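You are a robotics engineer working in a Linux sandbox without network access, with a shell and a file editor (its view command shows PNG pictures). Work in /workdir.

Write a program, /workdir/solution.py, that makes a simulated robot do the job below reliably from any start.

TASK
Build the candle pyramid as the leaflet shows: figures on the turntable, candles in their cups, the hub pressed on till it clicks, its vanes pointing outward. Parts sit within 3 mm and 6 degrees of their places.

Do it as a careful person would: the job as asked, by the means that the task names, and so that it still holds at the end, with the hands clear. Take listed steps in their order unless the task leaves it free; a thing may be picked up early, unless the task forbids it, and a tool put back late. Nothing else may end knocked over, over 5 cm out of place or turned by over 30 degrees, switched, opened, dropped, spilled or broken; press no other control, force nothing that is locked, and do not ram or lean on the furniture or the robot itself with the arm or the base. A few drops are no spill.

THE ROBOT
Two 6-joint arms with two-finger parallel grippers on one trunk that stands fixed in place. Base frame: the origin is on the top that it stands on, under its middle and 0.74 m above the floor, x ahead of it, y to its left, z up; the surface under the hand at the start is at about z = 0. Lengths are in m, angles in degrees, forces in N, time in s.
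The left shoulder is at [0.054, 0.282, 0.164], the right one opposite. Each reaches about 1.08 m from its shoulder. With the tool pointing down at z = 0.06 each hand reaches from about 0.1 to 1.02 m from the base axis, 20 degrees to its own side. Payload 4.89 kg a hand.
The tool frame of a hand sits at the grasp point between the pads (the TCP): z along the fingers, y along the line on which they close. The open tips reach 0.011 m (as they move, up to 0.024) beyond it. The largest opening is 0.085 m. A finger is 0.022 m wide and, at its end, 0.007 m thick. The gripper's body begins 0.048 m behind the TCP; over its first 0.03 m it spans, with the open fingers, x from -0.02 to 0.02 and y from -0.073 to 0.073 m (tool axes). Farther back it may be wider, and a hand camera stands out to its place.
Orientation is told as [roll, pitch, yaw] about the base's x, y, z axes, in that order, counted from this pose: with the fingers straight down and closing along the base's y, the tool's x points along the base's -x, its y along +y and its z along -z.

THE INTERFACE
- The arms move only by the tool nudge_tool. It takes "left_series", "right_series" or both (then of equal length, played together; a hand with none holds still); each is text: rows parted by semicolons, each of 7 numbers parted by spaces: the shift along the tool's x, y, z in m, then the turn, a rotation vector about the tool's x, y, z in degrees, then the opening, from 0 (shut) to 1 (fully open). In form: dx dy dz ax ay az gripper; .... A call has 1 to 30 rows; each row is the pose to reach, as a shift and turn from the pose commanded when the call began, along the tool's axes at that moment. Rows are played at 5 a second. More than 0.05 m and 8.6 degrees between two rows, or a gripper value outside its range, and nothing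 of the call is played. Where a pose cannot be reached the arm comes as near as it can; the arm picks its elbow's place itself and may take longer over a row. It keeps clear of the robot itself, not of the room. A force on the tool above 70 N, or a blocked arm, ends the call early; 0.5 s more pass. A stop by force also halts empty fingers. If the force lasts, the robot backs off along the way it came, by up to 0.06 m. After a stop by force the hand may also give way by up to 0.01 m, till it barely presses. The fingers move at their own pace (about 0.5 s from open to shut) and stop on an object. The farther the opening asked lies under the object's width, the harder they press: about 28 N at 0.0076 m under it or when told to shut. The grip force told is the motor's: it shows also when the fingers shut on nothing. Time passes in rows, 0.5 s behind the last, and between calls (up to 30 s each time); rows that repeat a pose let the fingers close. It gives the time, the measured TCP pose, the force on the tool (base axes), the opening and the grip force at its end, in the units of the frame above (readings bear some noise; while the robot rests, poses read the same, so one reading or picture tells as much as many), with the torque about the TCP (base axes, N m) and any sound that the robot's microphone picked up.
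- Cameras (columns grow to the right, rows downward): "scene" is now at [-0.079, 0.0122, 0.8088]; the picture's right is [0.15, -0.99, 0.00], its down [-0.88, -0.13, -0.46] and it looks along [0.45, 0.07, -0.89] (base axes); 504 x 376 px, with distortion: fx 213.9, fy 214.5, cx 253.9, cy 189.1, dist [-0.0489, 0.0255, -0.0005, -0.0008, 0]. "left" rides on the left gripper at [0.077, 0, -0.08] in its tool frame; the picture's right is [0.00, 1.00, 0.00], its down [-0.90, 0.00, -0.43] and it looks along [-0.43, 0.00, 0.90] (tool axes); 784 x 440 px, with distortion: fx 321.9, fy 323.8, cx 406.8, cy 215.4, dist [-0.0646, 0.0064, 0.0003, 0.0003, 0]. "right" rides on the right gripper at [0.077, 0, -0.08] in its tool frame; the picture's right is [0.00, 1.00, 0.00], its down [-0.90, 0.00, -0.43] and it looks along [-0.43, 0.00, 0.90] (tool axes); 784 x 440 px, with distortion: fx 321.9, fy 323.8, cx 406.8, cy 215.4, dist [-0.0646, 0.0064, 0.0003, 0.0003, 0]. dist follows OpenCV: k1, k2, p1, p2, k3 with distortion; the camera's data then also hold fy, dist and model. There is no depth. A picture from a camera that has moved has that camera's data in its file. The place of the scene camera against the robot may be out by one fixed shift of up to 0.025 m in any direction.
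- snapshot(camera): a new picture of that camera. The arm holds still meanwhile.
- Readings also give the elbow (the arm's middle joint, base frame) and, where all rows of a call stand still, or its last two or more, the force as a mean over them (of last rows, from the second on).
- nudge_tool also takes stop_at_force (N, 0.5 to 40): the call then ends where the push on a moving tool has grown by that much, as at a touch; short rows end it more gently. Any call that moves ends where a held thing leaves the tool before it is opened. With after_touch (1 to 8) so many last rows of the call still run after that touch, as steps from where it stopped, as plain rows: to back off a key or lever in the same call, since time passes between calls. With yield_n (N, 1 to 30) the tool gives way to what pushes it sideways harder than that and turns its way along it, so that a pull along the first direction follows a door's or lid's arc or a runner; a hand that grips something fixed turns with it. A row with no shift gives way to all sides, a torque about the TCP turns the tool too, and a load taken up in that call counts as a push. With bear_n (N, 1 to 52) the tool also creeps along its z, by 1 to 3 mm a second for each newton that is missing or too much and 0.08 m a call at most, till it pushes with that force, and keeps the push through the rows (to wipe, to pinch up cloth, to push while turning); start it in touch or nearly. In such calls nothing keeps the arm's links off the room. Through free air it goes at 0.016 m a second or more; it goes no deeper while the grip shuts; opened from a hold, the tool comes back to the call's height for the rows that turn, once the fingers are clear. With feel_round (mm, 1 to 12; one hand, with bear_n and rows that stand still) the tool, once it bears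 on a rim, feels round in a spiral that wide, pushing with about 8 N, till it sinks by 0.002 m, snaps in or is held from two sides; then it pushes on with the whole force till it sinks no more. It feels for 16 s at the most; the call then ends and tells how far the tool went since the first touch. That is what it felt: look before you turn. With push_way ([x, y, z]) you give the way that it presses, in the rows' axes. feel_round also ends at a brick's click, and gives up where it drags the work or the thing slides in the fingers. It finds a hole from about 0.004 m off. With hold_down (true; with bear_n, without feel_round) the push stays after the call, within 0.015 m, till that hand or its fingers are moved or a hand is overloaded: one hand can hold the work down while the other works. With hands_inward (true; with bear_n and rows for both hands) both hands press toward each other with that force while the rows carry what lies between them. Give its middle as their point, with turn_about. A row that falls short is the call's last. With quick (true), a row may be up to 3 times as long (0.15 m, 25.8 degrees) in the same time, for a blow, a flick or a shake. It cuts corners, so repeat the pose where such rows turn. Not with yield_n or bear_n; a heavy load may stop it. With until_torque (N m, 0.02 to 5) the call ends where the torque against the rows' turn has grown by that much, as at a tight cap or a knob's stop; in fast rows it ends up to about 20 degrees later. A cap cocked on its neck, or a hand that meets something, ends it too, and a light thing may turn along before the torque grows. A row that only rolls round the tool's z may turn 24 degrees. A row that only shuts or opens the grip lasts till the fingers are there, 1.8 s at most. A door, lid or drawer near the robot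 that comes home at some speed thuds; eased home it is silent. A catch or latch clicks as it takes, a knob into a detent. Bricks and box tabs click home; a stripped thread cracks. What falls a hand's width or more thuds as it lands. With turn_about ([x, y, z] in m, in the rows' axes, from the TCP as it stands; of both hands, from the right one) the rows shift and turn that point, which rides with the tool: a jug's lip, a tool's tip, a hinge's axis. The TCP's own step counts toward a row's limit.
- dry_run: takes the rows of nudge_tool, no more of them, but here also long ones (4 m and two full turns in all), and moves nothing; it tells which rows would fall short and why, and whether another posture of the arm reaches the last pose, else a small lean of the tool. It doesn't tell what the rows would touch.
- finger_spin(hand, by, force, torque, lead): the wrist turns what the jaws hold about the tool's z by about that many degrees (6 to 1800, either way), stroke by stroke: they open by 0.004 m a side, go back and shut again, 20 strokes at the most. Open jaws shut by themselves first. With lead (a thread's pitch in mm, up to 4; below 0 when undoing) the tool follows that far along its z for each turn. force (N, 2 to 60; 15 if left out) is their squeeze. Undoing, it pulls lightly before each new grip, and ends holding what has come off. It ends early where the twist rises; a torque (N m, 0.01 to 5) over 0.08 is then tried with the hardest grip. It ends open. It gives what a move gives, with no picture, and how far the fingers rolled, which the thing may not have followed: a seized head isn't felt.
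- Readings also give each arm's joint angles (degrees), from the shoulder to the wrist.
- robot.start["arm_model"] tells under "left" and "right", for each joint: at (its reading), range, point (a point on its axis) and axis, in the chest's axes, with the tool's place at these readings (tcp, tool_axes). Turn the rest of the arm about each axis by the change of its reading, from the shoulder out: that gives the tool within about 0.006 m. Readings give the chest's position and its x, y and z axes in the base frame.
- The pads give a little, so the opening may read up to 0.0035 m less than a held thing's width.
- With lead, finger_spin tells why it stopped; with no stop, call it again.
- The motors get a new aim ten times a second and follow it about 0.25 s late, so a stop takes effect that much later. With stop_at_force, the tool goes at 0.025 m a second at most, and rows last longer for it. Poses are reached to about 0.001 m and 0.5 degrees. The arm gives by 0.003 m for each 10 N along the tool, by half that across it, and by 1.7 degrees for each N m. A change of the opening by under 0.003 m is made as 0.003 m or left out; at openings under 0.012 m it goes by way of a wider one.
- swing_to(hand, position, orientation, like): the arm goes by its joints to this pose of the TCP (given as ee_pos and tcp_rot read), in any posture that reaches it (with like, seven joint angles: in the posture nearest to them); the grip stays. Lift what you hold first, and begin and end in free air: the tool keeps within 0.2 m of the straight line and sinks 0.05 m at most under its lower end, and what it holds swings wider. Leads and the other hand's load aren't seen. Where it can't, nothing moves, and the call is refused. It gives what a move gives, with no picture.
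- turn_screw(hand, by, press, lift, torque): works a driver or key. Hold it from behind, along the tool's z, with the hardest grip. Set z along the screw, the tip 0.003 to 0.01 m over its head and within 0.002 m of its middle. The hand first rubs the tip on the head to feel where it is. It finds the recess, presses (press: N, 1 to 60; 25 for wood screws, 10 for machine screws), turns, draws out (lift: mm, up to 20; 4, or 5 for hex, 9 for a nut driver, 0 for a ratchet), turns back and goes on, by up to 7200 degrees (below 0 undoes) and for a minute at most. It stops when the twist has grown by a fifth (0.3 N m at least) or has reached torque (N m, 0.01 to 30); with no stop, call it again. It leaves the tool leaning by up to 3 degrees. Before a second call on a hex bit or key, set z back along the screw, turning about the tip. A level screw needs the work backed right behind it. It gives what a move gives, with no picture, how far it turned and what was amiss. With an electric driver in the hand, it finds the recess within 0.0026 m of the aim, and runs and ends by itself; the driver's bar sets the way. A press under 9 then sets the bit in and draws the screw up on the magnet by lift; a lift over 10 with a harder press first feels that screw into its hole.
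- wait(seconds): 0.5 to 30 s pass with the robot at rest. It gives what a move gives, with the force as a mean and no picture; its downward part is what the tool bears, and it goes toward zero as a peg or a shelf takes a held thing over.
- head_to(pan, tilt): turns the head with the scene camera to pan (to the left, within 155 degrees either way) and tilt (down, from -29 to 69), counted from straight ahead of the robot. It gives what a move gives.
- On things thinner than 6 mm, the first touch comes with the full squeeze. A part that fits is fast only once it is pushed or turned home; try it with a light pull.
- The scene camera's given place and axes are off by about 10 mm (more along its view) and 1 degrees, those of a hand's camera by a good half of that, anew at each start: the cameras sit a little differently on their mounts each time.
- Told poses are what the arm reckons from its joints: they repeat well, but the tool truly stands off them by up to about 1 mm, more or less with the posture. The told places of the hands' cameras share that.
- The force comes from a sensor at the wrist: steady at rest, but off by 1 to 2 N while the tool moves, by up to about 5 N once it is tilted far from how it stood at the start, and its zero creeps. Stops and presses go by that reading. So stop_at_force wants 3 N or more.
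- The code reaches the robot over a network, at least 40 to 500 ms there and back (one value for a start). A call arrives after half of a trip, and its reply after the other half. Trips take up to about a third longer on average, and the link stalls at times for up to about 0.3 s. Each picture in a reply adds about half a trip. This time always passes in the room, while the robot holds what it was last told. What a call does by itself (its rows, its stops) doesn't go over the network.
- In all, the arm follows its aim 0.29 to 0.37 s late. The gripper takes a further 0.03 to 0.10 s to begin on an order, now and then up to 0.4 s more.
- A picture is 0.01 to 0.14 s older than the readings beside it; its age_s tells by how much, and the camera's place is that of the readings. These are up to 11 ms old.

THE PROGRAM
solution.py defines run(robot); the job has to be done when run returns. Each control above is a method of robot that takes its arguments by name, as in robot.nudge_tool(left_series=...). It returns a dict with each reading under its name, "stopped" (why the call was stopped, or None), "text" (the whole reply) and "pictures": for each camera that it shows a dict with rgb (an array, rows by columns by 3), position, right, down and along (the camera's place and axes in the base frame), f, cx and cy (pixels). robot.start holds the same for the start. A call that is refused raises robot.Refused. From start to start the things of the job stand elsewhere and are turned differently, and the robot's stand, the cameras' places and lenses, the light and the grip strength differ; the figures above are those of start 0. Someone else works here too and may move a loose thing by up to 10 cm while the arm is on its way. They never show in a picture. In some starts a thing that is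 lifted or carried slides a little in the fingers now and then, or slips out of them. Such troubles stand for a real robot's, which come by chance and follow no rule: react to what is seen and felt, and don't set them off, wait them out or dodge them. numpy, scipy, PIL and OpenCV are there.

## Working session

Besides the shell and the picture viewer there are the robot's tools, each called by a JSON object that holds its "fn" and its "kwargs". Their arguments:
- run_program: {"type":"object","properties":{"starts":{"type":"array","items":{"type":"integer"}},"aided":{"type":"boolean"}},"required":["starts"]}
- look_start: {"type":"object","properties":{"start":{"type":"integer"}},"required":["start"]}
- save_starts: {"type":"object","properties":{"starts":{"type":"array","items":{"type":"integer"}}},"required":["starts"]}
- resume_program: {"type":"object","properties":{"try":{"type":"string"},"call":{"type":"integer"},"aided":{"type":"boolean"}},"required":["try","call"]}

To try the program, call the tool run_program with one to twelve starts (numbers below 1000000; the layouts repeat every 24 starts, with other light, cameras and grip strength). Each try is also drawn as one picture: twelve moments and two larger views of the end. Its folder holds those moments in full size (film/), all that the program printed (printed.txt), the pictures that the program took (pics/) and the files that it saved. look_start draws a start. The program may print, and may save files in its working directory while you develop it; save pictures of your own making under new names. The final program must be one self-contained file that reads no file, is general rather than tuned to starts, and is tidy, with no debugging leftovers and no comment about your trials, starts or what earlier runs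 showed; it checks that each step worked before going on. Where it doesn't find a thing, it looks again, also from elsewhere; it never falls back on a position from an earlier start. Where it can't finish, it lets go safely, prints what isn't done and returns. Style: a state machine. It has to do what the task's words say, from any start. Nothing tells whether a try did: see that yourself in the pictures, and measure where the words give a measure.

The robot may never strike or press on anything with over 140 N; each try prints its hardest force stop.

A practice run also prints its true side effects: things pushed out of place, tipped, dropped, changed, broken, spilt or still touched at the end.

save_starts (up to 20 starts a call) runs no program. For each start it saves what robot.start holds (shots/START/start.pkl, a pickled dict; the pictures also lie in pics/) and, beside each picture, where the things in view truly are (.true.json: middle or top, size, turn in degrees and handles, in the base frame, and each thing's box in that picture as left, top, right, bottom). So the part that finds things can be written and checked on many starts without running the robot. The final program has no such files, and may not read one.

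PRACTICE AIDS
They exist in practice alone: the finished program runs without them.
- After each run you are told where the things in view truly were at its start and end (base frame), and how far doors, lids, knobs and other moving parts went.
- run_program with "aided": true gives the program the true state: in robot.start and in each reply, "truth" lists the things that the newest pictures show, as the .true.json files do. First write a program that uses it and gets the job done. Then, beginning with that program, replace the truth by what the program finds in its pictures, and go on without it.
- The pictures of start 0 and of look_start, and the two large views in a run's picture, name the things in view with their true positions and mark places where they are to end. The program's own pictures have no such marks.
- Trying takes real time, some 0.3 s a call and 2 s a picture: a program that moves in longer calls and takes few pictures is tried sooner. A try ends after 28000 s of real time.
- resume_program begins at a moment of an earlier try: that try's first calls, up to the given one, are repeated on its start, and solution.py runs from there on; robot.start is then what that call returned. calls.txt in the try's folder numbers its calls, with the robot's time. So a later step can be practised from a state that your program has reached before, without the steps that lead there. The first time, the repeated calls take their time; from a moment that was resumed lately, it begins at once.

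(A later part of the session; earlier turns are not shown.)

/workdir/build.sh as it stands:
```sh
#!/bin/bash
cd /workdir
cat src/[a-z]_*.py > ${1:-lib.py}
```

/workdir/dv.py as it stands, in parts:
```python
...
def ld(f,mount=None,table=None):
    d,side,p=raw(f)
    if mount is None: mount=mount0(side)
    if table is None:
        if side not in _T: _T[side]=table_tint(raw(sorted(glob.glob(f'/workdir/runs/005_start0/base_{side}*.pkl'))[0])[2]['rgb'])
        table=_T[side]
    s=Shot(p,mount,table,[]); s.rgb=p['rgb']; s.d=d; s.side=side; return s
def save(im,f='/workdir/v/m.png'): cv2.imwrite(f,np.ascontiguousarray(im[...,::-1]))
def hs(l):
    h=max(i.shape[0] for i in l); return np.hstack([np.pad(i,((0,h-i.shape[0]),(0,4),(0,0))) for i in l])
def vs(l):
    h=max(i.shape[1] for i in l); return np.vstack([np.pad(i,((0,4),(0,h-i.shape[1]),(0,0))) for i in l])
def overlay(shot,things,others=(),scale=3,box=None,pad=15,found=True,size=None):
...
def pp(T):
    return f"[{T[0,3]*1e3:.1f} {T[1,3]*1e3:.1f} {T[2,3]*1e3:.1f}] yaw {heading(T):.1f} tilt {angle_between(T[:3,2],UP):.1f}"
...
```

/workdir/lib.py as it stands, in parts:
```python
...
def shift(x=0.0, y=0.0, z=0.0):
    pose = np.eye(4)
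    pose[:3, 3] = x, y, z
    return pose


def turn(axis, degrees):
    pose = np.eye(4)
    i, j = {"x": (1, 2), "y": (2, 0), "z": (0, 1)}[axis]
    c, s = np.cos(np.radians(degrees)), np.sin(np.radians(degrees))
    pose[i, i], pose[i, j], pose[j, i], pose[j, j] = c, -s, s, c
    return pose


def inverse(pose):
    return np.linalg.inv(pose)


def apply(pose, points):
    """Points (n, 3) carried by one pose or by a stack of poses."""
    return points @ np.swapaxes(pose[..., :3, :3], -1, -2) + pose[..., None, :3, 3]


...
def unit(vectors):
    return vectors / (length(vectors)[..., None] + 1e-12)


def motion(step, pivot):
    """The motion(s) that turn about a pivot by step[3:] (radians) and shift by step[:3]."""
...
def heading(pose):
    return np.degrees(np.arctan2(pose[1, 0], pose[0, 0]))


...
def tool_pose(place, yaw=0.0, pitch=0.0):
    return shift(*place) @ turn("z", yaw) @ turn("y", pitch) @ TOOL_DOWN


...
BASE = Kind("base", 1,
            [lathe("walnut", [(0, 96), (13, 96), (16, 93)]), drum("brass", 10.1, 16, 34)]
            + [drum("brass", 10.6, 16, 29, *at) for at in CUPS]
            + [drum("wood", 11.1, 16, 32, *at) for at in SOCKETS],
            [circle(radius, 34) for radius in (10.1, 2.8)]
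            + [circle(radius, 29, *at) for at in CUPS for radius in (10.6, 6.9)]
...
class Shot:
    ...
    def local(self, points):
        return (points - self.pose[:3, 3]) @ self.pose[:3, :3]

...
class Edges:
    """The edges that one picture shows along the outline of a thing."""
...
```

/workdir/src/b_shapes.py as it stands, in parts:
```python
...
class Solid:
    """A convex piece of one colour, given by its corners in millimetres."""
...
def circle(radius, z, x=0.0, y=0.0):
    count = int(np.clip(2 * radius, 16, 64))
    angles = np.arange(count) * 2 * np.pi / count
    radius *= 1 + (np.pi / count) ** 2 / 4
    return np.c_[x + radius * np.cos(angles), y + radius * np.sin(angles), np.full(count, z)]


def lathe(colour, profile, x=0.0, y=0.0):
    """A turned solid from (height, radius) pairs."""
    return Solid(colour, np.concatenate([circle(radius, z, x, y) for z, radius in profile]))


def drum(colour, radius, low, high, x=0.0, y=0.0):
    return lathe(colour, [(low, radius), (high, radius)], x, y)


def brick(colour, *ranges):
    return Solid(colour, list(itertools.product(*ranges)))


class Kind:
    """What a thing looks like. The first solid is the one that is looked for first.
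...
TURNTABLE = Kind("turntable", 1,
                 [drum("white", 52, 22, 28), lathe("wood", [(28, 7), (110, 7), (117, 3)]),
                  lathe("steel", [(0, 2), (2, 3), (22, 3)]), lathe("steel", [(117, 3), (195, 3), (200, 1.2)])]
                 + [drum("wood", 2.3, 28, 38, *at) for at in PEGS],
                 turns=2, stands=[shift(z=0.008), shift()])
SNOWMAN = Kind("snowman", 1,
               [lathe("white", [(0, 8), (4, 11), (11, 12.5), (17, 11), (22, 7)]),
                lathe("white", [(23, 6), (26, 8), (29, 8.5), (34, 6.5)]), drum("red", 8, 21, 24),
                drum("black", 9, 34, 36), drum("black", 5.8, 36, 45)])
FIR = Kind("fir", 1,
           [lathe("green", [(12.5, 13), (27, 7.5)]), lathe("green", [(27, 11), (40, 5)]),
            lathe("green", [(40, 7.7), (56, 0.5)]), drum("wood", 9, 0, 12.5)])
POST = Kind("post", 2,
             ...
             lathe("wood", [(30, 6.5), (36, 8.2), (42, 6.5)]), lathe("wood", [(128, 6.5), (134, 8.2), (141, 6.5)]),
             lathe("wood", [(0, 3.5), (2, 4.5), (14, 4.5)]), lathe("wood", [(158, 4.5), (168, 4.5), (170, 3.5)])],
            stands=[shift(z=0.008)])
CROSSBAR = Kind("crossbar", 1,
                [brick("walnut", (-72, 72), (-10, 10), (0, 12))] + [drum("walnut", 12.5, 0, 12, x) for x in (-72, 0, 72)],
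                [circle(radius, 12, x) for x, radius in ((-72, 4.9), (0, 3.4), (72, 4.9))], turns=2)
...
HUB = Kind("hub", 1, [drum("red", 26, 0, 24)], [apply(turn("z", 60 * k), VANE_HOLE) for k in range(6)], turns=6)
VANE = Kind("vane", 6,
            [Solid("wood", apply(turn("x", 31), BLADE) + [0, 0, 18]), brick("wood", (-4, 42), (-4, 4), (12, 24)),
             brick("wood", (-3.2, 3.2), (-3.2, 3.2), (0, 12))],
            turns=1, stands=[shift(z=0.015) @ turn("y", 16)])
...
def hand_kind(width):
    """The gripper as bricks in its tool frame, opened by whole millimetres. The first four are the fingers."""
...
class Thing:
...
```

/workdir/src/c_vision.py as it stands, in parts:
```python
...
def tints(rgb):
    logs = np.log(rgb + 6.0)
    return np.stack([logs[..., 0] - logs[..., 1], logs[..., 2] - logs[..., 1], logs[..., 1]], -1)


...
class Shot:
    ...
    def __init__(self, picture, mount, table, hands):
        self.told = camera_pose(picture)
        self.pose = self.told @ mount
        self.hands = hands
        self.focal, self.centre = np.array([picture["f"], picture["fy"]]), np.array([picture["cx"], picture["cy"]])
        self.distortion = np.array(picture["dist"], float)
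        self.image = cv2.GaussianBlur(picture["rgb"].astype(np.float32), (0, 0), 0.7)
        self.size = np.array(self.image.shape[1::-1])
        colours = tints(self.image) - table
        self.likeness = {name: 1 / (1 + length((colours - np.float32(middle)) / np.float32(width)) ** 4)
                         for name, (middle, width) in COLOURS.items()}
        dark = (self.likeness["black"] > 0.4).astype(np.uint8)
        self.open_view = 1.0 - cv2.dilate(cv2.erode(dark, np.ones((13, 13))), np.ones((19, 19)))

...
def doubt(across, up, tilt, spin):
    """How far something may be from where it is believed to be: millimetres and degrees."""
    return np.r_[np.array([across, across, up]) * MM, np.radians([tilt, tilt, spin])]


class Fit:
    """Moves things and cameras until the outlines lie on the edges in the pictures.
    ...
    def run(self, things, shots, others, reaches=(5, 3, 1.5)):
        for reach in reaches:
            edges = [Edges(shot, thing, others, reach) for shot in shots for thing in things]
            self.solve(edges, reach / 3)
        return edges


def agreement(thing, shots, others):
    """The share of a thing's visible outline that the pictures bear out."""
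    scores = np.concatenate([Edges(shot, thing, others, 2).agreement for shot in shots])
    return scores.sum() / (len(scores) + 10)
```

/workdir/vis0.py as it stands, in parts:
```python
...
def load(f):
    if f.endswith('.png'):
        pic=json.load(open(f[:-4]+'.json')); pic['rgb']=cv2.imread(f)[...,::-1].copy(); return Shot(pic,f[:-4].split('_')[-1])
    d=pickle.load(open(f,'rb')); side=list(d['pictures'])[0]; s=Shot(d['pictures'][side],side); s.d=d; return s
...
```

View /workdir/v/m.png

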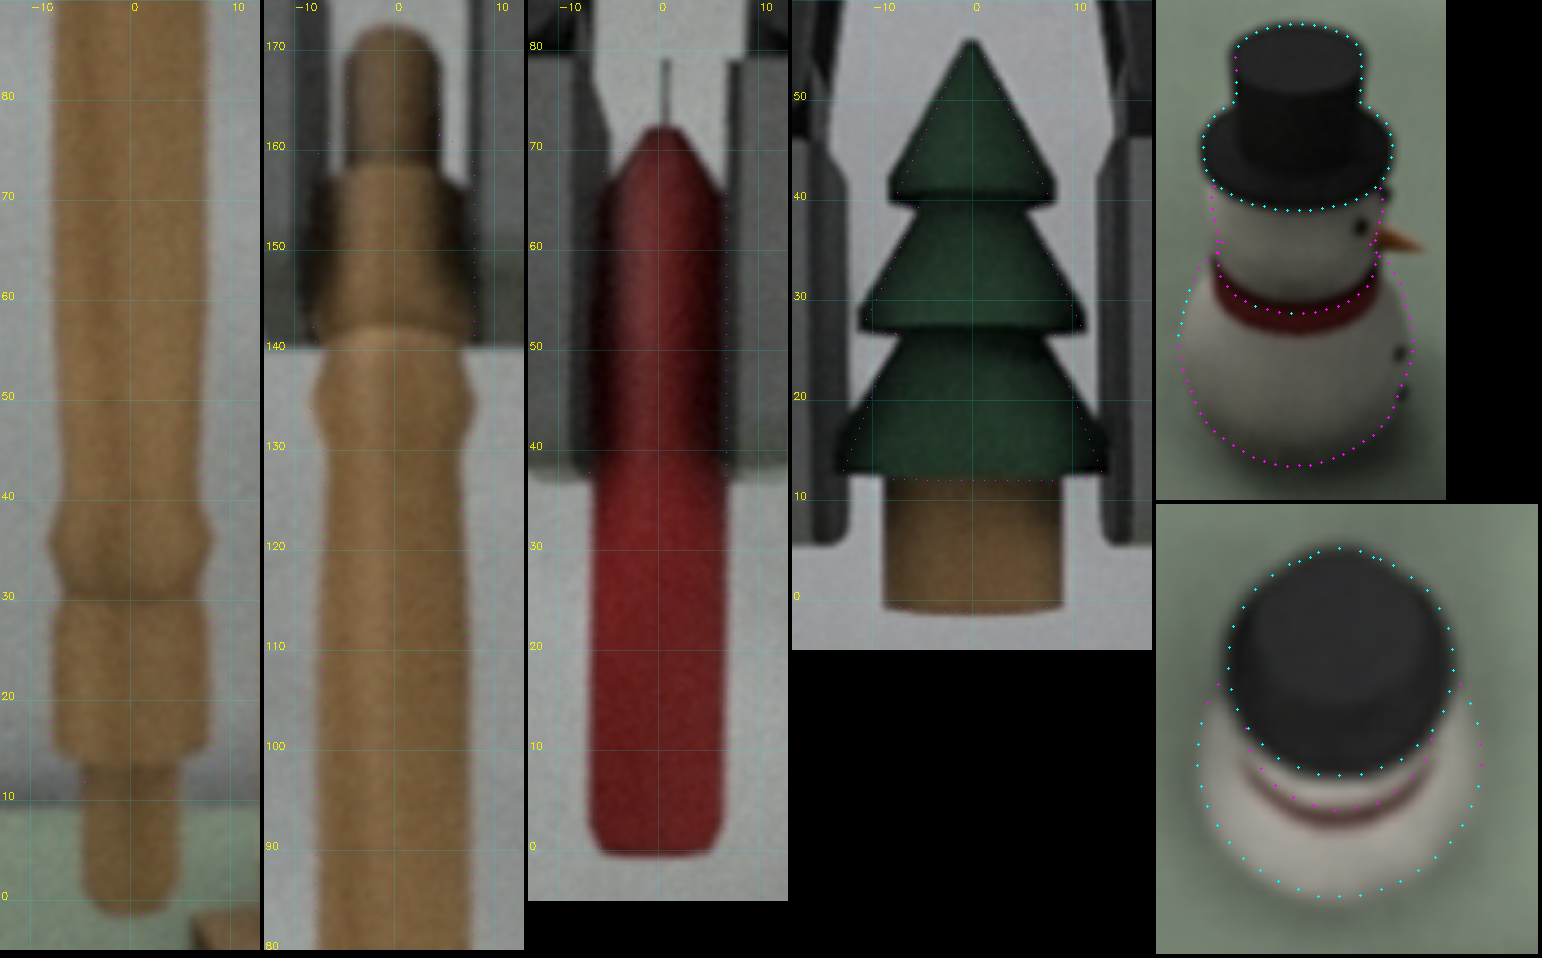

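```bash
cd /workdir && python - <<'E'
s=open('src/b_shapes.py').read()
s=s.replace('''[lathe("green", [(12.5, 13), (27, 7.5)]), lathe("green", [(27, 11), (40, 5)]),
            lathe("green", [(40, 7.7), (56, 0.5)]), drum("wood", 9, 0, 12.5)])''','''[lathe("green", [(13, 13.9), (15.5, 13.9), (27, 7)]), lathe("green", [(27, 11.3), (29, 11.3), (40, 5)]),
            lathe("green", [(40, 8.4), (42, 8.4), (56, 0.7)]), drum("wood", 9, 0, 13)])''')
s=s.replace('''[lathe("white", [(0, 8), (4, 11), (11, 12.5), (17, 11), (22, 7)]),
                lathe("white", [(23, 6), (26, 8), (29, 8.5), (34, 6.5)]), drum("red", 8, 21, 24),
                drum("black", 9, 34, 36), drum("black", 5.8, 36, 45)])''','''[lathe("white", [(0, 8.5), (4, 11), (8, 12.3), (12, 12.4), (17, 10.8), (21, 7)]),
                lathe("white", [(23, 6.3), (26, 8), (29, 8.5), (34, 6.5)]), drum("red", 8.6, 20, 23),
                drum("black", 9, 34, 36), lathe("black", [(36, 5.7), (45, 6.1)])])''')
s=s.replace('[(0, 3.5), (2, 4.5), (14, 4.5)]), lathe("wood", [(158, 4.5), (168, 4.5), (170, 3.5)])','[(0, 3.2), (2.5, 4.7), (14, 4.7)]), lathe("wood", [(158, 4.6), (167.5, 4.6), (170, 3.2)])')
open('src/b_shapes.py','w').write(s)
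s=open('src/c_vision.py').read()
s=s.replace('''        self.image = cv2.GaussianBlur(picture["rgb"].astype(np.float32), (0, 0), 0.7)
        self.size = np.array(self.image.shape[1::-1])
        colours = tints(self.image) - table
''','''        smooth = cv2.GaussianBlur(picture["rgb"].astype(np.float32), (0, 0), 0.7)
        self.image = 2.0 * smooth - smooth.mean(2, keepdims=True)
        self.size = np.array(smooth.shape[1::-1])
        colours = tints(smooth) - table
''')
open('src/c_vision.py','w').write(s)
E
./build.sh; cat > t.py <<'E'
from dv import *
def fit(kind,pose,fs,d=doubt(3,3,2,5),hands=None,others=[]):
    S=[ld(f) for f in fs]; T=Thing(kind,pose)
    if hands:
        for s in S: s.hands=[hands]
    Fit([([T],d)]).run([T],S,others,(8,5,3,2,1.5)); print(kind.name,pp(T.pose),[round(float(agreement(T,[s],[])),2) for s in S]); return S,T
H=lambda w,y:Thing(hand_kind(w),tool_pose([0.36,0,0.36],y))
r1=[];r2=[];r3=[]
S,T=fit(TURNTABLE,shift(0.36,0,0.36-0.187)@turn('z',-90+[t for t in pickle.load(open('runs/004_start0/tt0.pkl','rb'))['truth'] if t['name']=='turntable'][0]['yaw']),['runs/007_start0/tt_a.pkl','runs/007_start0/tt_own.pkl'],hands=H(6,-90))
r1+=[overlay(S[0],[T],size=(700,500),box=[300,190,500,320]),overlay(S[1],[T],size=(400,500))]
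S,T=fit(HUB,shift(0.2174,-0.4088)@turn('z',[t for t in pickle.load(open('runs/004_start0/hub0.pkl','rb'))['truth'] if 'hub' in t['name']][0]['yaw']),['runs/004_start0/hub0.pkl'],doubt(3,0.1,0.1,10)); r1+=[overlay(S[0],[T],size=(450,500),pad=5)]
S,T=fit(CROSSBAR,shift(0.353,-0.367)@turn('z',-53),['runs/004_start0/bar0.pkl','runs/004_start0/bar1.pkl'],doubt(3,0.1,0.1,10)); r2+=[overlay(s,[T],size=(780,400),pad=5) for s in S]
S,T=fit(VANE,shift(0.519,-0.153)@turn('z',-22)@shift(-0.051,0,0.015)@turn('y',16),[f'runs/004_start0/vane{i}.pkl' for i in range(3)]); r3+=[overlay(s,[T],size=(520,520),pad=8) for s in S]
print(T.pose)
save(vs([hs(r1),hs(r2),hs(r3)]))
E
python t.py
```

```text
turntable [359.3 -0.7 172.5] yaw 179.5 tilt 0.3 [0.67, 0.72]Traceback (most recent call last):
  File "/workdir/t.py", line 11, in <module>
    S,T=fit(HUB,shift(0.2174,-0.4088)@turn('z',[t for t in pickle.load(open('runs/004_start0/hub0.pkl','rb'))['truth'] if 'hub' in t['name']][0]['yaw']),['runs/004_start0/hub0.pkl'],doubt(3,0.1,0.1,10)); r1+=[overlay(S[0],[T],size=(450,500),pad=5)]
                                               ~~~~~~~~~~~~~~~~~~~~~~~~~~~~~~~~~~~~~~~~~~~~~~~~~~~~~~~~~~~~~~~~~~~~~~~~~~~~~~~~~~~~~~~~~~~~~~^^^
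IndexError: list index out of range
```

View /workdir/v/m.png

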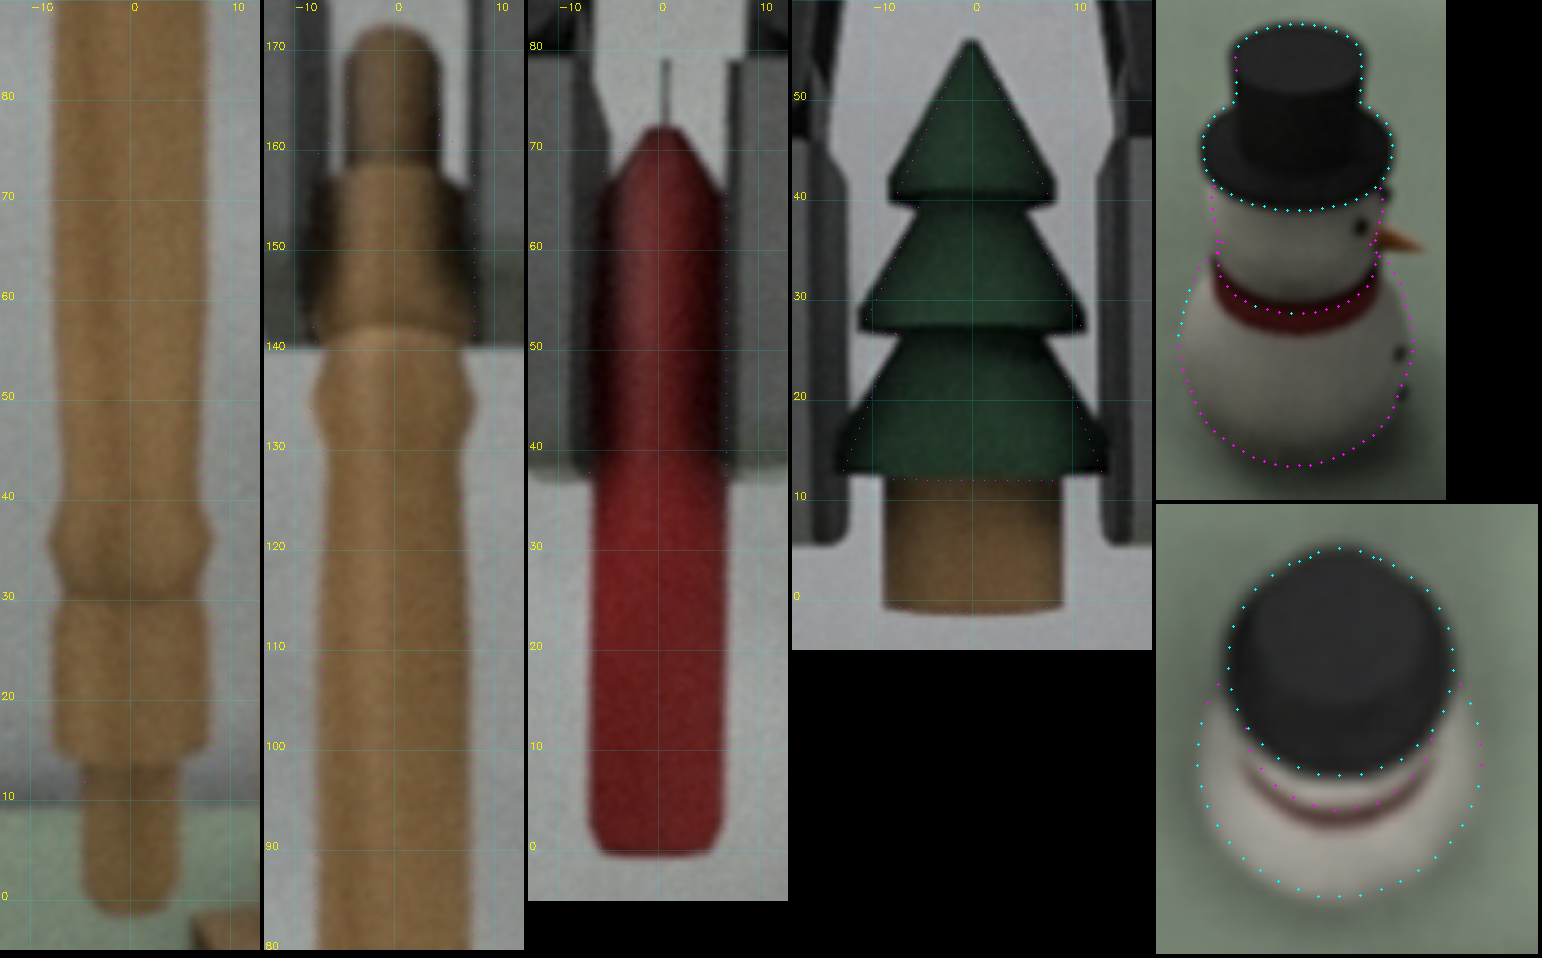

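```bash
cd /workdir && python - <<'E'
import pickle,glob
N={}
for f in glob.glob('runs/010_*/*.pkl'):
    for t in pickle.load(open(f,'rb'))['truth']: N[t['name']]=t
for t in N.values(): print(t['name'],t.get('size'))
s=open('t.py').read()
s=s.replace("""[t for t in pickle.load(open('runs/004_start0/hub0.pkl','rb'))['truth'] if 'hub' in t['name']][0]['yaw']""","max(range(0,60,5),key=lambda a:agreement(Thing(HUB,shift(0.2174,-0.4088)@turn('z',a)),[ld('runs/004_start0/hub0.pkl')],[]))")
open('t.py','w').write(s)
E
python t.py
```

```text
pyramid base [0.192, 0.192, 0.034]
turntable [0.104, 0.104, 0.2]
turned fir [0.029, 0.029, 0.056]
snowman [0.025, 0.025, 0.045]
turned post [0.016, 0.016, 0.17]
small candle [0.014, 0.014, 0.072]
crossbar [0.169, 0.025, 0.012]
fan vane [0.106, 0.034, 0.029]
turntable [359.3 -0.7 172.5] yaw 179.5 tilt 0.3 [0.67, 0.72]
hub [217.1 -409.3 -0.1] yaw 33.7 tilt 0.0 [0.95]
crossbar [352.3 -367.9 0.2] yaw -52.4 tilt 0.0 [0.59, 0.54]
vane [470.3 -136.0 18.4] yaw -21.2 tilt 16.6 [0.0, 0.63, 0.73]
[[ 0.8953  0.3454  0.2815  0.4703]
 [-0.3464  0.9369 -0.0476 -0.136 ]
 [-0.2801 -0.0549  0.9584  0.0184]
 [ 0.      0.      0.      1.    ]]
```

View /workdir/v/m.png

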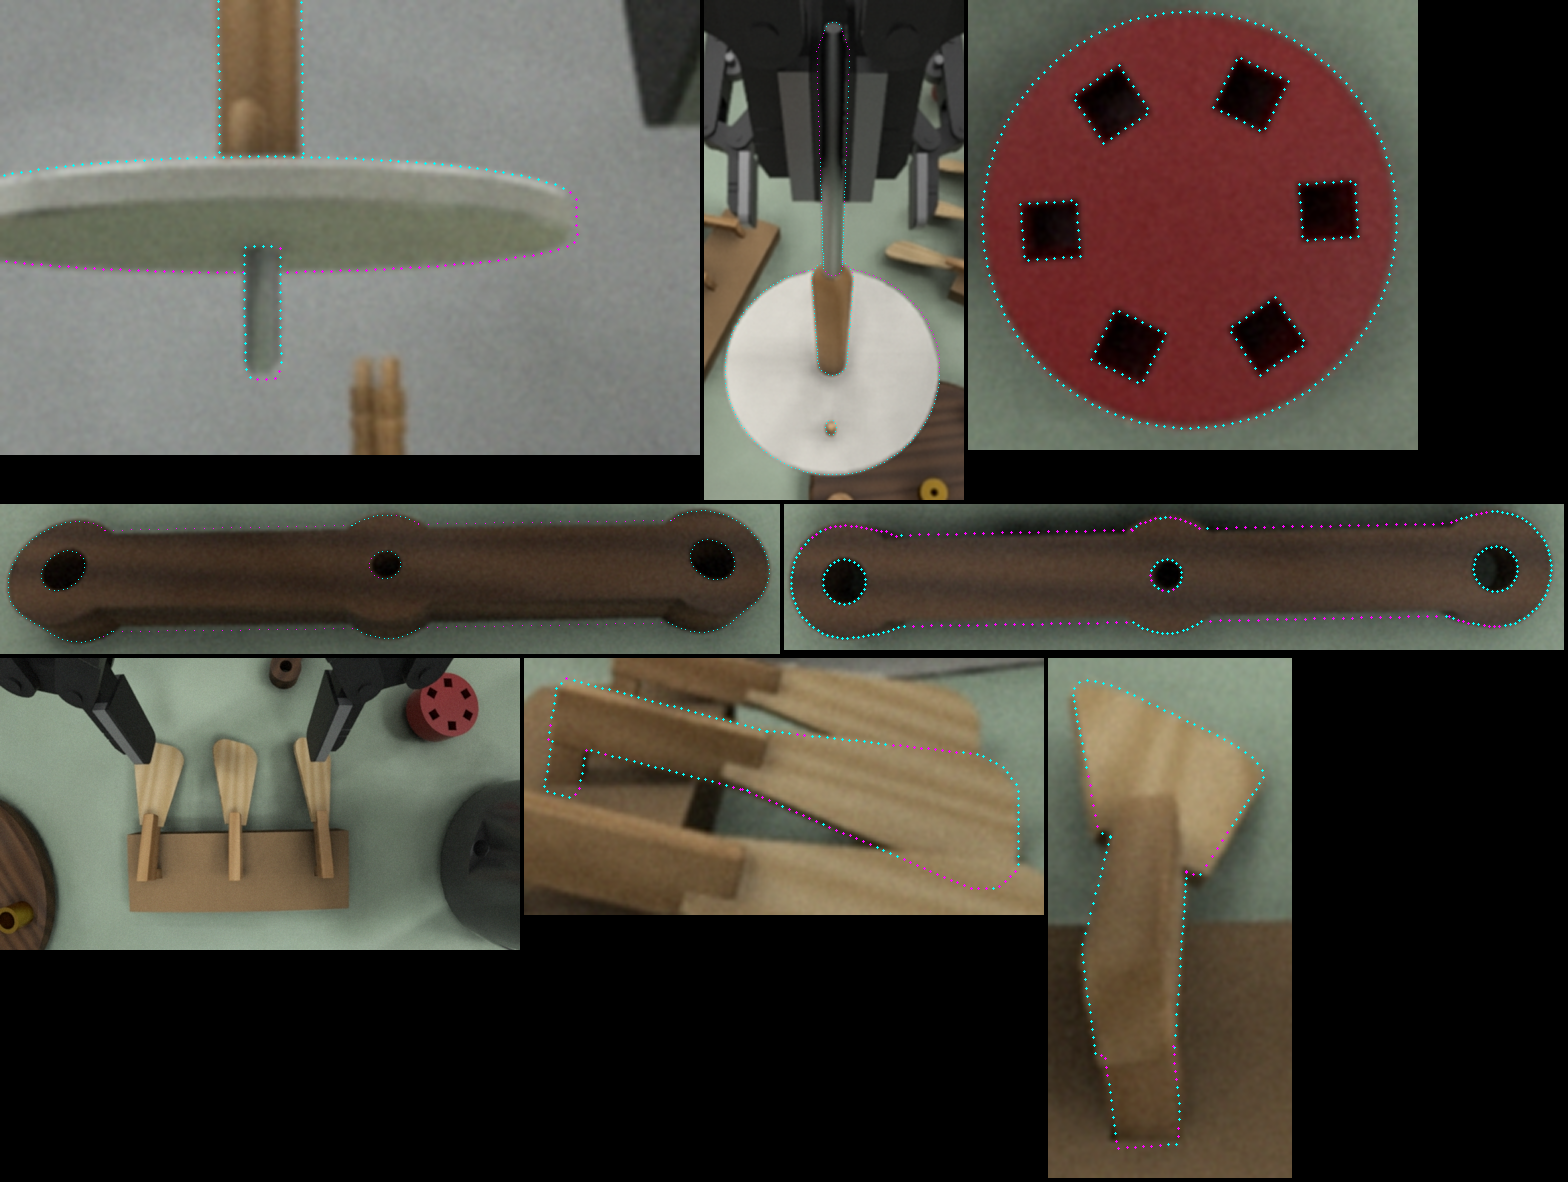

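```bash
cd /workdir && cat > shapefit.py <<'E'
from dv import *
from scipy.optimize import least_squares
def sd(poly,F):
    h=poly[cv2.convexHull(poly.astype(np.float32),clockwise=True,returnPoints=False).ravel()]
    n=unit(np.roll(h,-1,0)-h)@np.array([[0,1.],[-1,0]])
    return (F@n.T-(h*n).sum(1)).max(1)
def undist(s,F):
    K=np.array([[s.focal[0],0,s.centre[0]],[0,s.focal[1],s.centre[1]],[0,0,1]])
    return cv2.undistortPointsIter(F.reshape(-1,1,2),K,s.distortion,None,None,(3,30,1e-9)).reshape(-1,2)*322
def flat(s,P):
    l=s.local(P); return l[:,:2]/l[:,2:]*322
def shapefit(make,g0,sig,groups,rounds=3):
    """groups: list of (thing, shots, others, doubt)"""
    g=np.array(g0,float); sig=np.array(sig,float)*np.ones(len(g))
    for r in range(rounds):
        K=make(g); obs=[]
        for T,S,O,d in groups:
            T.kind=K; Fit([([T],d)]).run([T],S,O,(2,1.5)); o=[]
            for s in S:
                e=Edges(s,T,O,2)
                if len(e.points)<3: continue
                P=flat(s,apply(T.pose,e.points))
                ids=np.argmin([np.abs(sd(flat(s,apply(T.pose,c)),P)) for c in [x.corners for x in K.solids]+K.rims],0)
                o.append((s,undist(s,e.found),ids,np.sqrt(np.abs(e.weights))))
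            obs.append(o)
        def res(x):
            K=make(g+x[:len(g)]); R=[(g+x[:len(g)]-g0)/sig*0.3]; C=[x.corners for x in K.solids]+K.rims
            for (T,S,O,d),o,st in zip(groups,obs,x[len(g):].reshape(-1,6)):
                pose=motion(st*d,T.pose[:3,3])@T.pose; R.append(st*0.3)
                for s,F,ids,w in o:
                    for i in np.unique(ids): R.append(sd(flat(s,apply(pose,C[i])),F[ids==i])*w[ids==i])
            return np.concatenate(R)
        def jac(x):
            r=res(x); return np.array([(res(x+1e-2*e)-r)/1e-2 for e in np.eye(len(x))]).T
        o=least_squares(res,np.zeros(len(g)+6*len(groups)),jac,loss='cauchy',f_scale=0.5,max_nfev=6)
        for (T,S,O,d),st in zip(groups,o.x[len(g):].reshape(-1,6)): T.pose=motion(st*d,T.pose[:3,3])@T.pose
        g=g+o.x[:len(g)]
    print(np.median(np.abs(o.fun)).round(3),g.round(2).tolist())
    for T,*_ in groups: T.kind=make(g)
    return g
E
cat > t.py <<'E'
from shapefit import *
def grp(kind,pose,fs,d=doubt(3,3,3,5),hands=None,others=[],reach=(8,5,3,2,1.5)):
    S=[ld(f) if isinstance(f,str) else f for f in fs]; T=Thing(kind,pose)
    if hands:
        for s in S: s.hands=[hands]
    Fit([([T],d)]).run([T],S,others,reach); print(kind.name,pp(T.pose),[round(float(agreement(T,[s],[])),2) for s in S]); return T,S,others,d
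H=lambda w,y:Thing(hand_kind(w),tool_pose([0.36,0,0.36],y))
V0=shift(0.519,-0.153)@turn('z',-22)@shift(-0.051,0,0.02)@turn('y',16)
G=[grp(VANE,V0,[f'runs/004_start0/vane{i}.pkl' for i in (1,2)])]
c,s=np.cos(np.radians(-22)),np.sin(np.radians(-22))
inh=inverse(tool_pose([0.519-0.03*c,-0.153-0.03*s,0.05],-22,16))@V0
G.append(grp(VANE,H(8,-90).pose@inh,[f'runs/007_start0/vane_{i}.pkl' for i in ('a','own','far')],hands=H(8,-90)))
inh=inverse(H(8,-90).pose)@G[-1][0].pose
G.append(grp(VANE,H(8,0).pose@inh,['runs/007_start0/vane_b.pkl'],doubt(.5,.5,.5,.5),hands=H(8,0)))
def make(g):
    a0,a1,aw,z0,z1,pw,b0,w0,b1,w1,b2,w2,b3,w3,roll,bz,th,ch=g
    B=np.array([[x,s*y,z] for x,y in ((b0,w0),(b1,w1),(b2,w2),(b3,w3)) for s in (-1,1) for z in (-th,th)])
    return Kind('vane',6,[Solid('wood',apply(turn('x',roll),B)+[0,0,bz]),brick('wood',(a0,a1),(-aw,aw),(z0,z1)),Solid('wood',[[x*r,y*r,z] for x in(-1,1) for y in (-1,1) for r,z in((pw-ch,0),(pw,1.5),(pw,z0))])])
g=shapefit(make,[-4,42,4,12,24,3.2,36,7.5,92,19.3,98,17.5,102,12,31,18,1,0.8],1,G,4)
for T,*_ in G: print(pp(T.pose))
print(inverse(turn('z',heading(G[0][0].pose)))@G[0][0].pose, inh)
ims=[overlay(s,[T],size=(520,420),pad=8) for T,S,_,_ in G for s in S]
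save(vs([hs(ims[:3]),hs([ims[3],overlay(G[2][1][0],[G[2][0]],size=(1000,420),pad=8)])]))
G=[grp(CROSSBAR,shift(0.353,-0.367)@turn('z',-53),['runs/004_start0/bar0.pkl','runs/004_start0/bar1.pkl'],doubt(3,0.1,0.1,10)),
 grp(CROSSBAR,shift(0.36,0,0.333)@turn('z',-90),[f'runs/007_start0/bar_{i}.pkl' for i in ('a','own','far')],hands=H(25,-90)),grp(CROSSBAR,shift(0.36,0,0.333),['runs/007_start0/bar_b.pkl'],doubt(1,1,1,1),hands=H(25,0))]
def make(g):
    w,h,r,rc,L,he,hc=g
    return Kind("crossbar", 1,[brick("walnut", (-72, 72), (-w, w), (0, h))] + [drum("walnut", rr, 0, h, x) for x,rr in ((-L,r), (0,rc),(L,r))],[circle(radius, h, x) for x, radius in ((-L, he), (0, hc), (L, he))], turns=2)
shapefit(make,[10,12,12.5,12.5,72,4.9,3.4],1,G)
G=[grp(HUB,shift(0.2171,-0.4093)@turn('z',33.7),['runs/004_start0/hub0.pkl','runs/004_start0/vane0.pkl'],doubt(3,0.1,0.1,10))]
def make(g):
    r,h,c,w=g
    return Kind("hub", 1, [drum("red", r, 0, h)], [apply(turn("z", 60 * k), np.array([[c+w,w,h],[c-w,w,h],[c-w,-w,h],[c+w,-w,h]])) for k in range(6)], turns=6)
shapefit(make,[26.2,24,17.5,3.5],2,G)
G=[grp(BASE,shift(0.2807,0.0443)@turn('z',9.6),sorted(glob.glob('runs/005_start0/base_*.pkl'))[::2],doubt(3,0.01,0.01,10))]
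def make(g):
    R,z1,R2,z2,rb,zb,hb,C,rc,zc,hc,S,rs,zs,hs_=g
    CU=[(x,y) for x in (C,-C) for y in (C,-C)];SO=[(S,0),(-S,0)]
    return Kind("base", 1,[lathe("walnut", [(0, R), (z1, R), (z2, R2)]), drum("brass", rb, z2, zb)]+ [drum("brass", rc, z2, zc, *at) for at in CU]+ [drum("wood", rs, z2, zs, *at) for at in SO],
            [circle(radius, zb) for radius in (rb, hb)]+ [circle(radius, zc, *at) for at in CU for radius in (rc, hc)]+ [circle(radius, zs, *at) for at in SO for radius in (rs, hs_)], turns=2)
shapefit(make,[96,13,93,16,10.1,34,2.8,55.15,10.6,29,6.9,72,11.1,32,4.8],1,G,2)
E
time python t.py
```

```text
vane [470.3 -136.1 18.3] yaw -21.0 tilt 16.5 [0.62, 0.71]
vane [359.7 9.3 325.0] yaw -90.3 tilt 4.4 [0.16, 0.2, 0.24]
vane [348.2 -1.0 323.1] yaw -1.4 tilt 4.0 [0.41]
0.209 [-4.31, 42.09, 3.86, 11.44, 23.63, 3.45, 33.95, 8.49, 91.47, 19.69, 97.96, 16.64, 101.92, 10.87, 31.2, 17.78, -0.03, 0.54]
[470.6 -136.4 18.3] yaw -21.2 tilt 16.2
[359.8 7.6 326.2] yaw -90.3 tilt 5.9
[347.9 -0.6 321.0] yaw -0.5 tilt 1.8
[[ 0.9637 -0.0218  0.2659  0.488 ]
 [-0.      0.9967  0.0816  0.0434]
 [-0.2668 -0.0786  0.9605  0.0183]
 [ 0.      0.      0.      1.    ]] [[-0.9981 -0.0027 -0.0618  0.0093]
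 [-0.0055  0.999   0.045  -0.0003]
 [ 0.0616  0.0453 -0.9971  0.035 ]
 [ 0.      0.      0.      1.    ]]
crossbar [352.3 -367.9 0.2] yaw -52.4 tilt 0.0 [0.59, 0.54]
crossbar [359.8 -0.8 333.6] yaw -89.3 tilt 1.0 [0.45, 0.48, 0.46]
crossbar [360.1 -0.8 331.8] yaw 0.1 tilt 1.8 [0.87]
0.168 [9.0, 11.91, 12.89, 12.9, 72.03, 5.11, 3.14]
hub [217.1 -409.3 -0.2] yaw 33.7 tilt 0.0 [0.96, 0.16]
0.186 [26.17, 21.99, 17.69, 3.57]
base [280.8 44.2 -0.0] yaw 9.6 tilt 0.0 [0.82, 0.82, 0.79, 0.81, 0.84, 0.76, 0.79, 0.7, 0.87]
0.286 [95.8, 11.86, 91.43, 16.3, 10.12, 33.61, 2.64, 55.19, 10.59, 28.6, 6.93, 72.1, 11.09, 31.63, 4.85]
real	0m8.759s
user	0m11.182s
sys	0m0.340s
```

View /workdir/v/m.png

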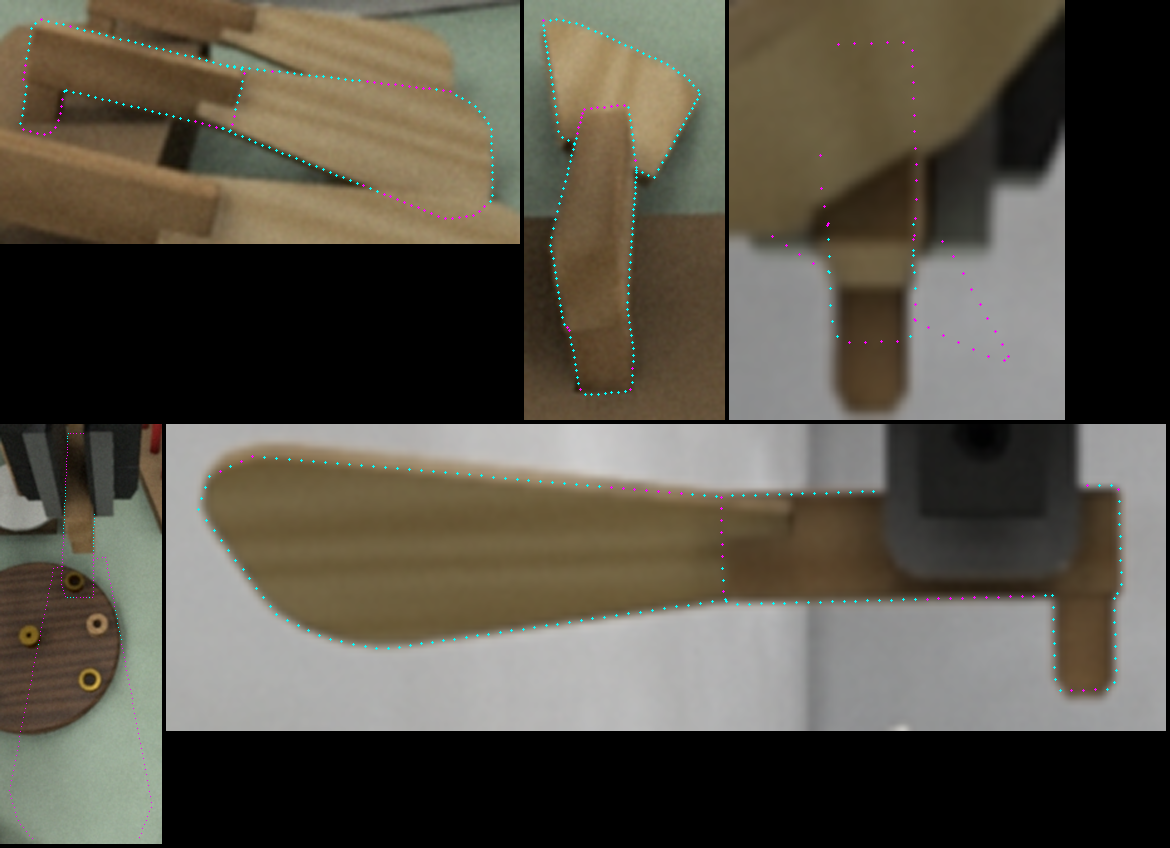

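```bash
cd /workdir && python - <<'E'
s=open('t.py').read()
s=s.replace("inh=inverse(tool_pose([0.519-0.03*c,-0.153-0.03*s,0.05],-22,16))@V0","inh=inverse(H(8,0).pose)@shift(0.3485,0,0.3208)")
s=s.replace("inh=inverse(H(8,-90).pose)@G[-1][0].pose","").replace("36,7.5,92,19.3,98,17.5,102,12,31,18,1,0.8],1,G,4","34,8,92,19.3,98,17,102,11,31,18,1,0.8],[1]*16+[0.01,0.1],G,4").replace("-0.051,0,0.02)@turn('y',16)","-0.051,-0.002,0.0203)@turn('y',16)@turn('x',-3)")
s=s[:s.index("G=[grp(CROSSBAR")]
s+='''
G=[grp(TURNTABLE,shift(0.3593,-0.0007,0.1725),['runs/007_start0/tt_a.pkl','runs/007_start0/tt_own.pkl','runs/006_start0/tt_a.pkl'],hands=H(6,-90)),grp(TURNTABLE,shift(0.3593,-0.0007,0.1725)@turn('z',90),['runs/007_start0/tt_b.pkl','runs/006_start0/tt_b.pkl'],doubt(1,1,.3,2),hands=H(6,0)),
grp(TURNTABLE,shift(0.26,0.225,0.008)@turn('z',90),['runs/004_start0/tt0.pkl','runs/007_start0/tip.pkl','runs/004_start0/snow0.pkl','runs/007_start0/snow.pkl'],doubt(2,.1,.5,2))]
def make(g):
    R,z0,z1,rs,z2,z3,r,P,rp,zp,zt,ch=g
    return Kind("turntable", 1,[lathe("white", [(z0,R-ch),(z0+1,R),(z1-1,R),(z1,R-ch)]), lathe("wood", [(z1, rs), (z2, rs), (z3, 3)]),
                  lathe("steel", [(0, 2), (2, r), (z0, r)]), lathe("steel", [(z3, r), (zt, r), (200, 1.2)])]
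                 + [lathe("wood", [(z1,rp),(zp-1.5,rp),(zp,rp-1)], 0,y) for y in (P,-P)])
shapefit(make,[52,22,28,7,110,117,3,33,2.3,38,195,0.5],1,G)
ims=[overlay(G[1][1][0],[G[1][0]],size=(1100,420),box=[290,190,520,300])]
save(vs([cv2.imread('v/m.png')[...,::-1],hs(ims)]))
'''
open('t.py','w').write(s)
E
python t.py
```

```text
vane [470.3 -136.1 18.4] yaw -21.1 tilt 16.6 [0.62, 0.73]
vane [359.7 11.3 320.2] yaw -90.1 tilt 1.6 [0.32, 0.18, 0.29]
vane [348.0 -0.1 320.1] yaw -0.2 tilt 1.0 [0.81]
0.123 [-4.17, 42.0, 3.93, 11.87, 24.04, 3.39, 31.97, 7.61, 91.12, 19.28, 97.85, 16.14, 101.69, 9.84, 31.42, 17.97, 1.0, 0.88]
[470.5 -136.1 18.1] yaw -21.3 tilt 16.6
[359.6 9.5 320.2] yaw -90.0 tilt 2.0
[348.1 -0.4 320.2] yaw -0.0 tilt 0.9
[[ 0.9606 -0.0182  0.2773  0.4878]
 [ 0.      0.9979  0.0654  0.0441]
 [-0.2779 -0.0628  0.9586  0.0181]
 [ 0.      0.      0.      1.    ]] [[-1.      0.      0.      0.0115]
 [ 0.      1.      0.      0.    ]
 [ 0.      0.     -1.      0.0392]
 [ 0.      0.      0.      1.    ]]
turntable [359.2 -0.6 172.5] yaw -0.0 tilt 0.3 [0.72, 0.63, 0.7]
turntable [359.1 0.8 172.5] yaw 90.4 tilt 0.2 [0.71, 0.89]
turntable [259.8 224.6 7.7] yaw 91.0 tilt 0.3 [0.86, 0.83, 0.71, 0.37]
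0.247 [51.66, 21.3, 27.2, 6.82, 110.95, 116.7, 3.05, 32.9, 2.36, 37.77, 194.99, 0.44]
```

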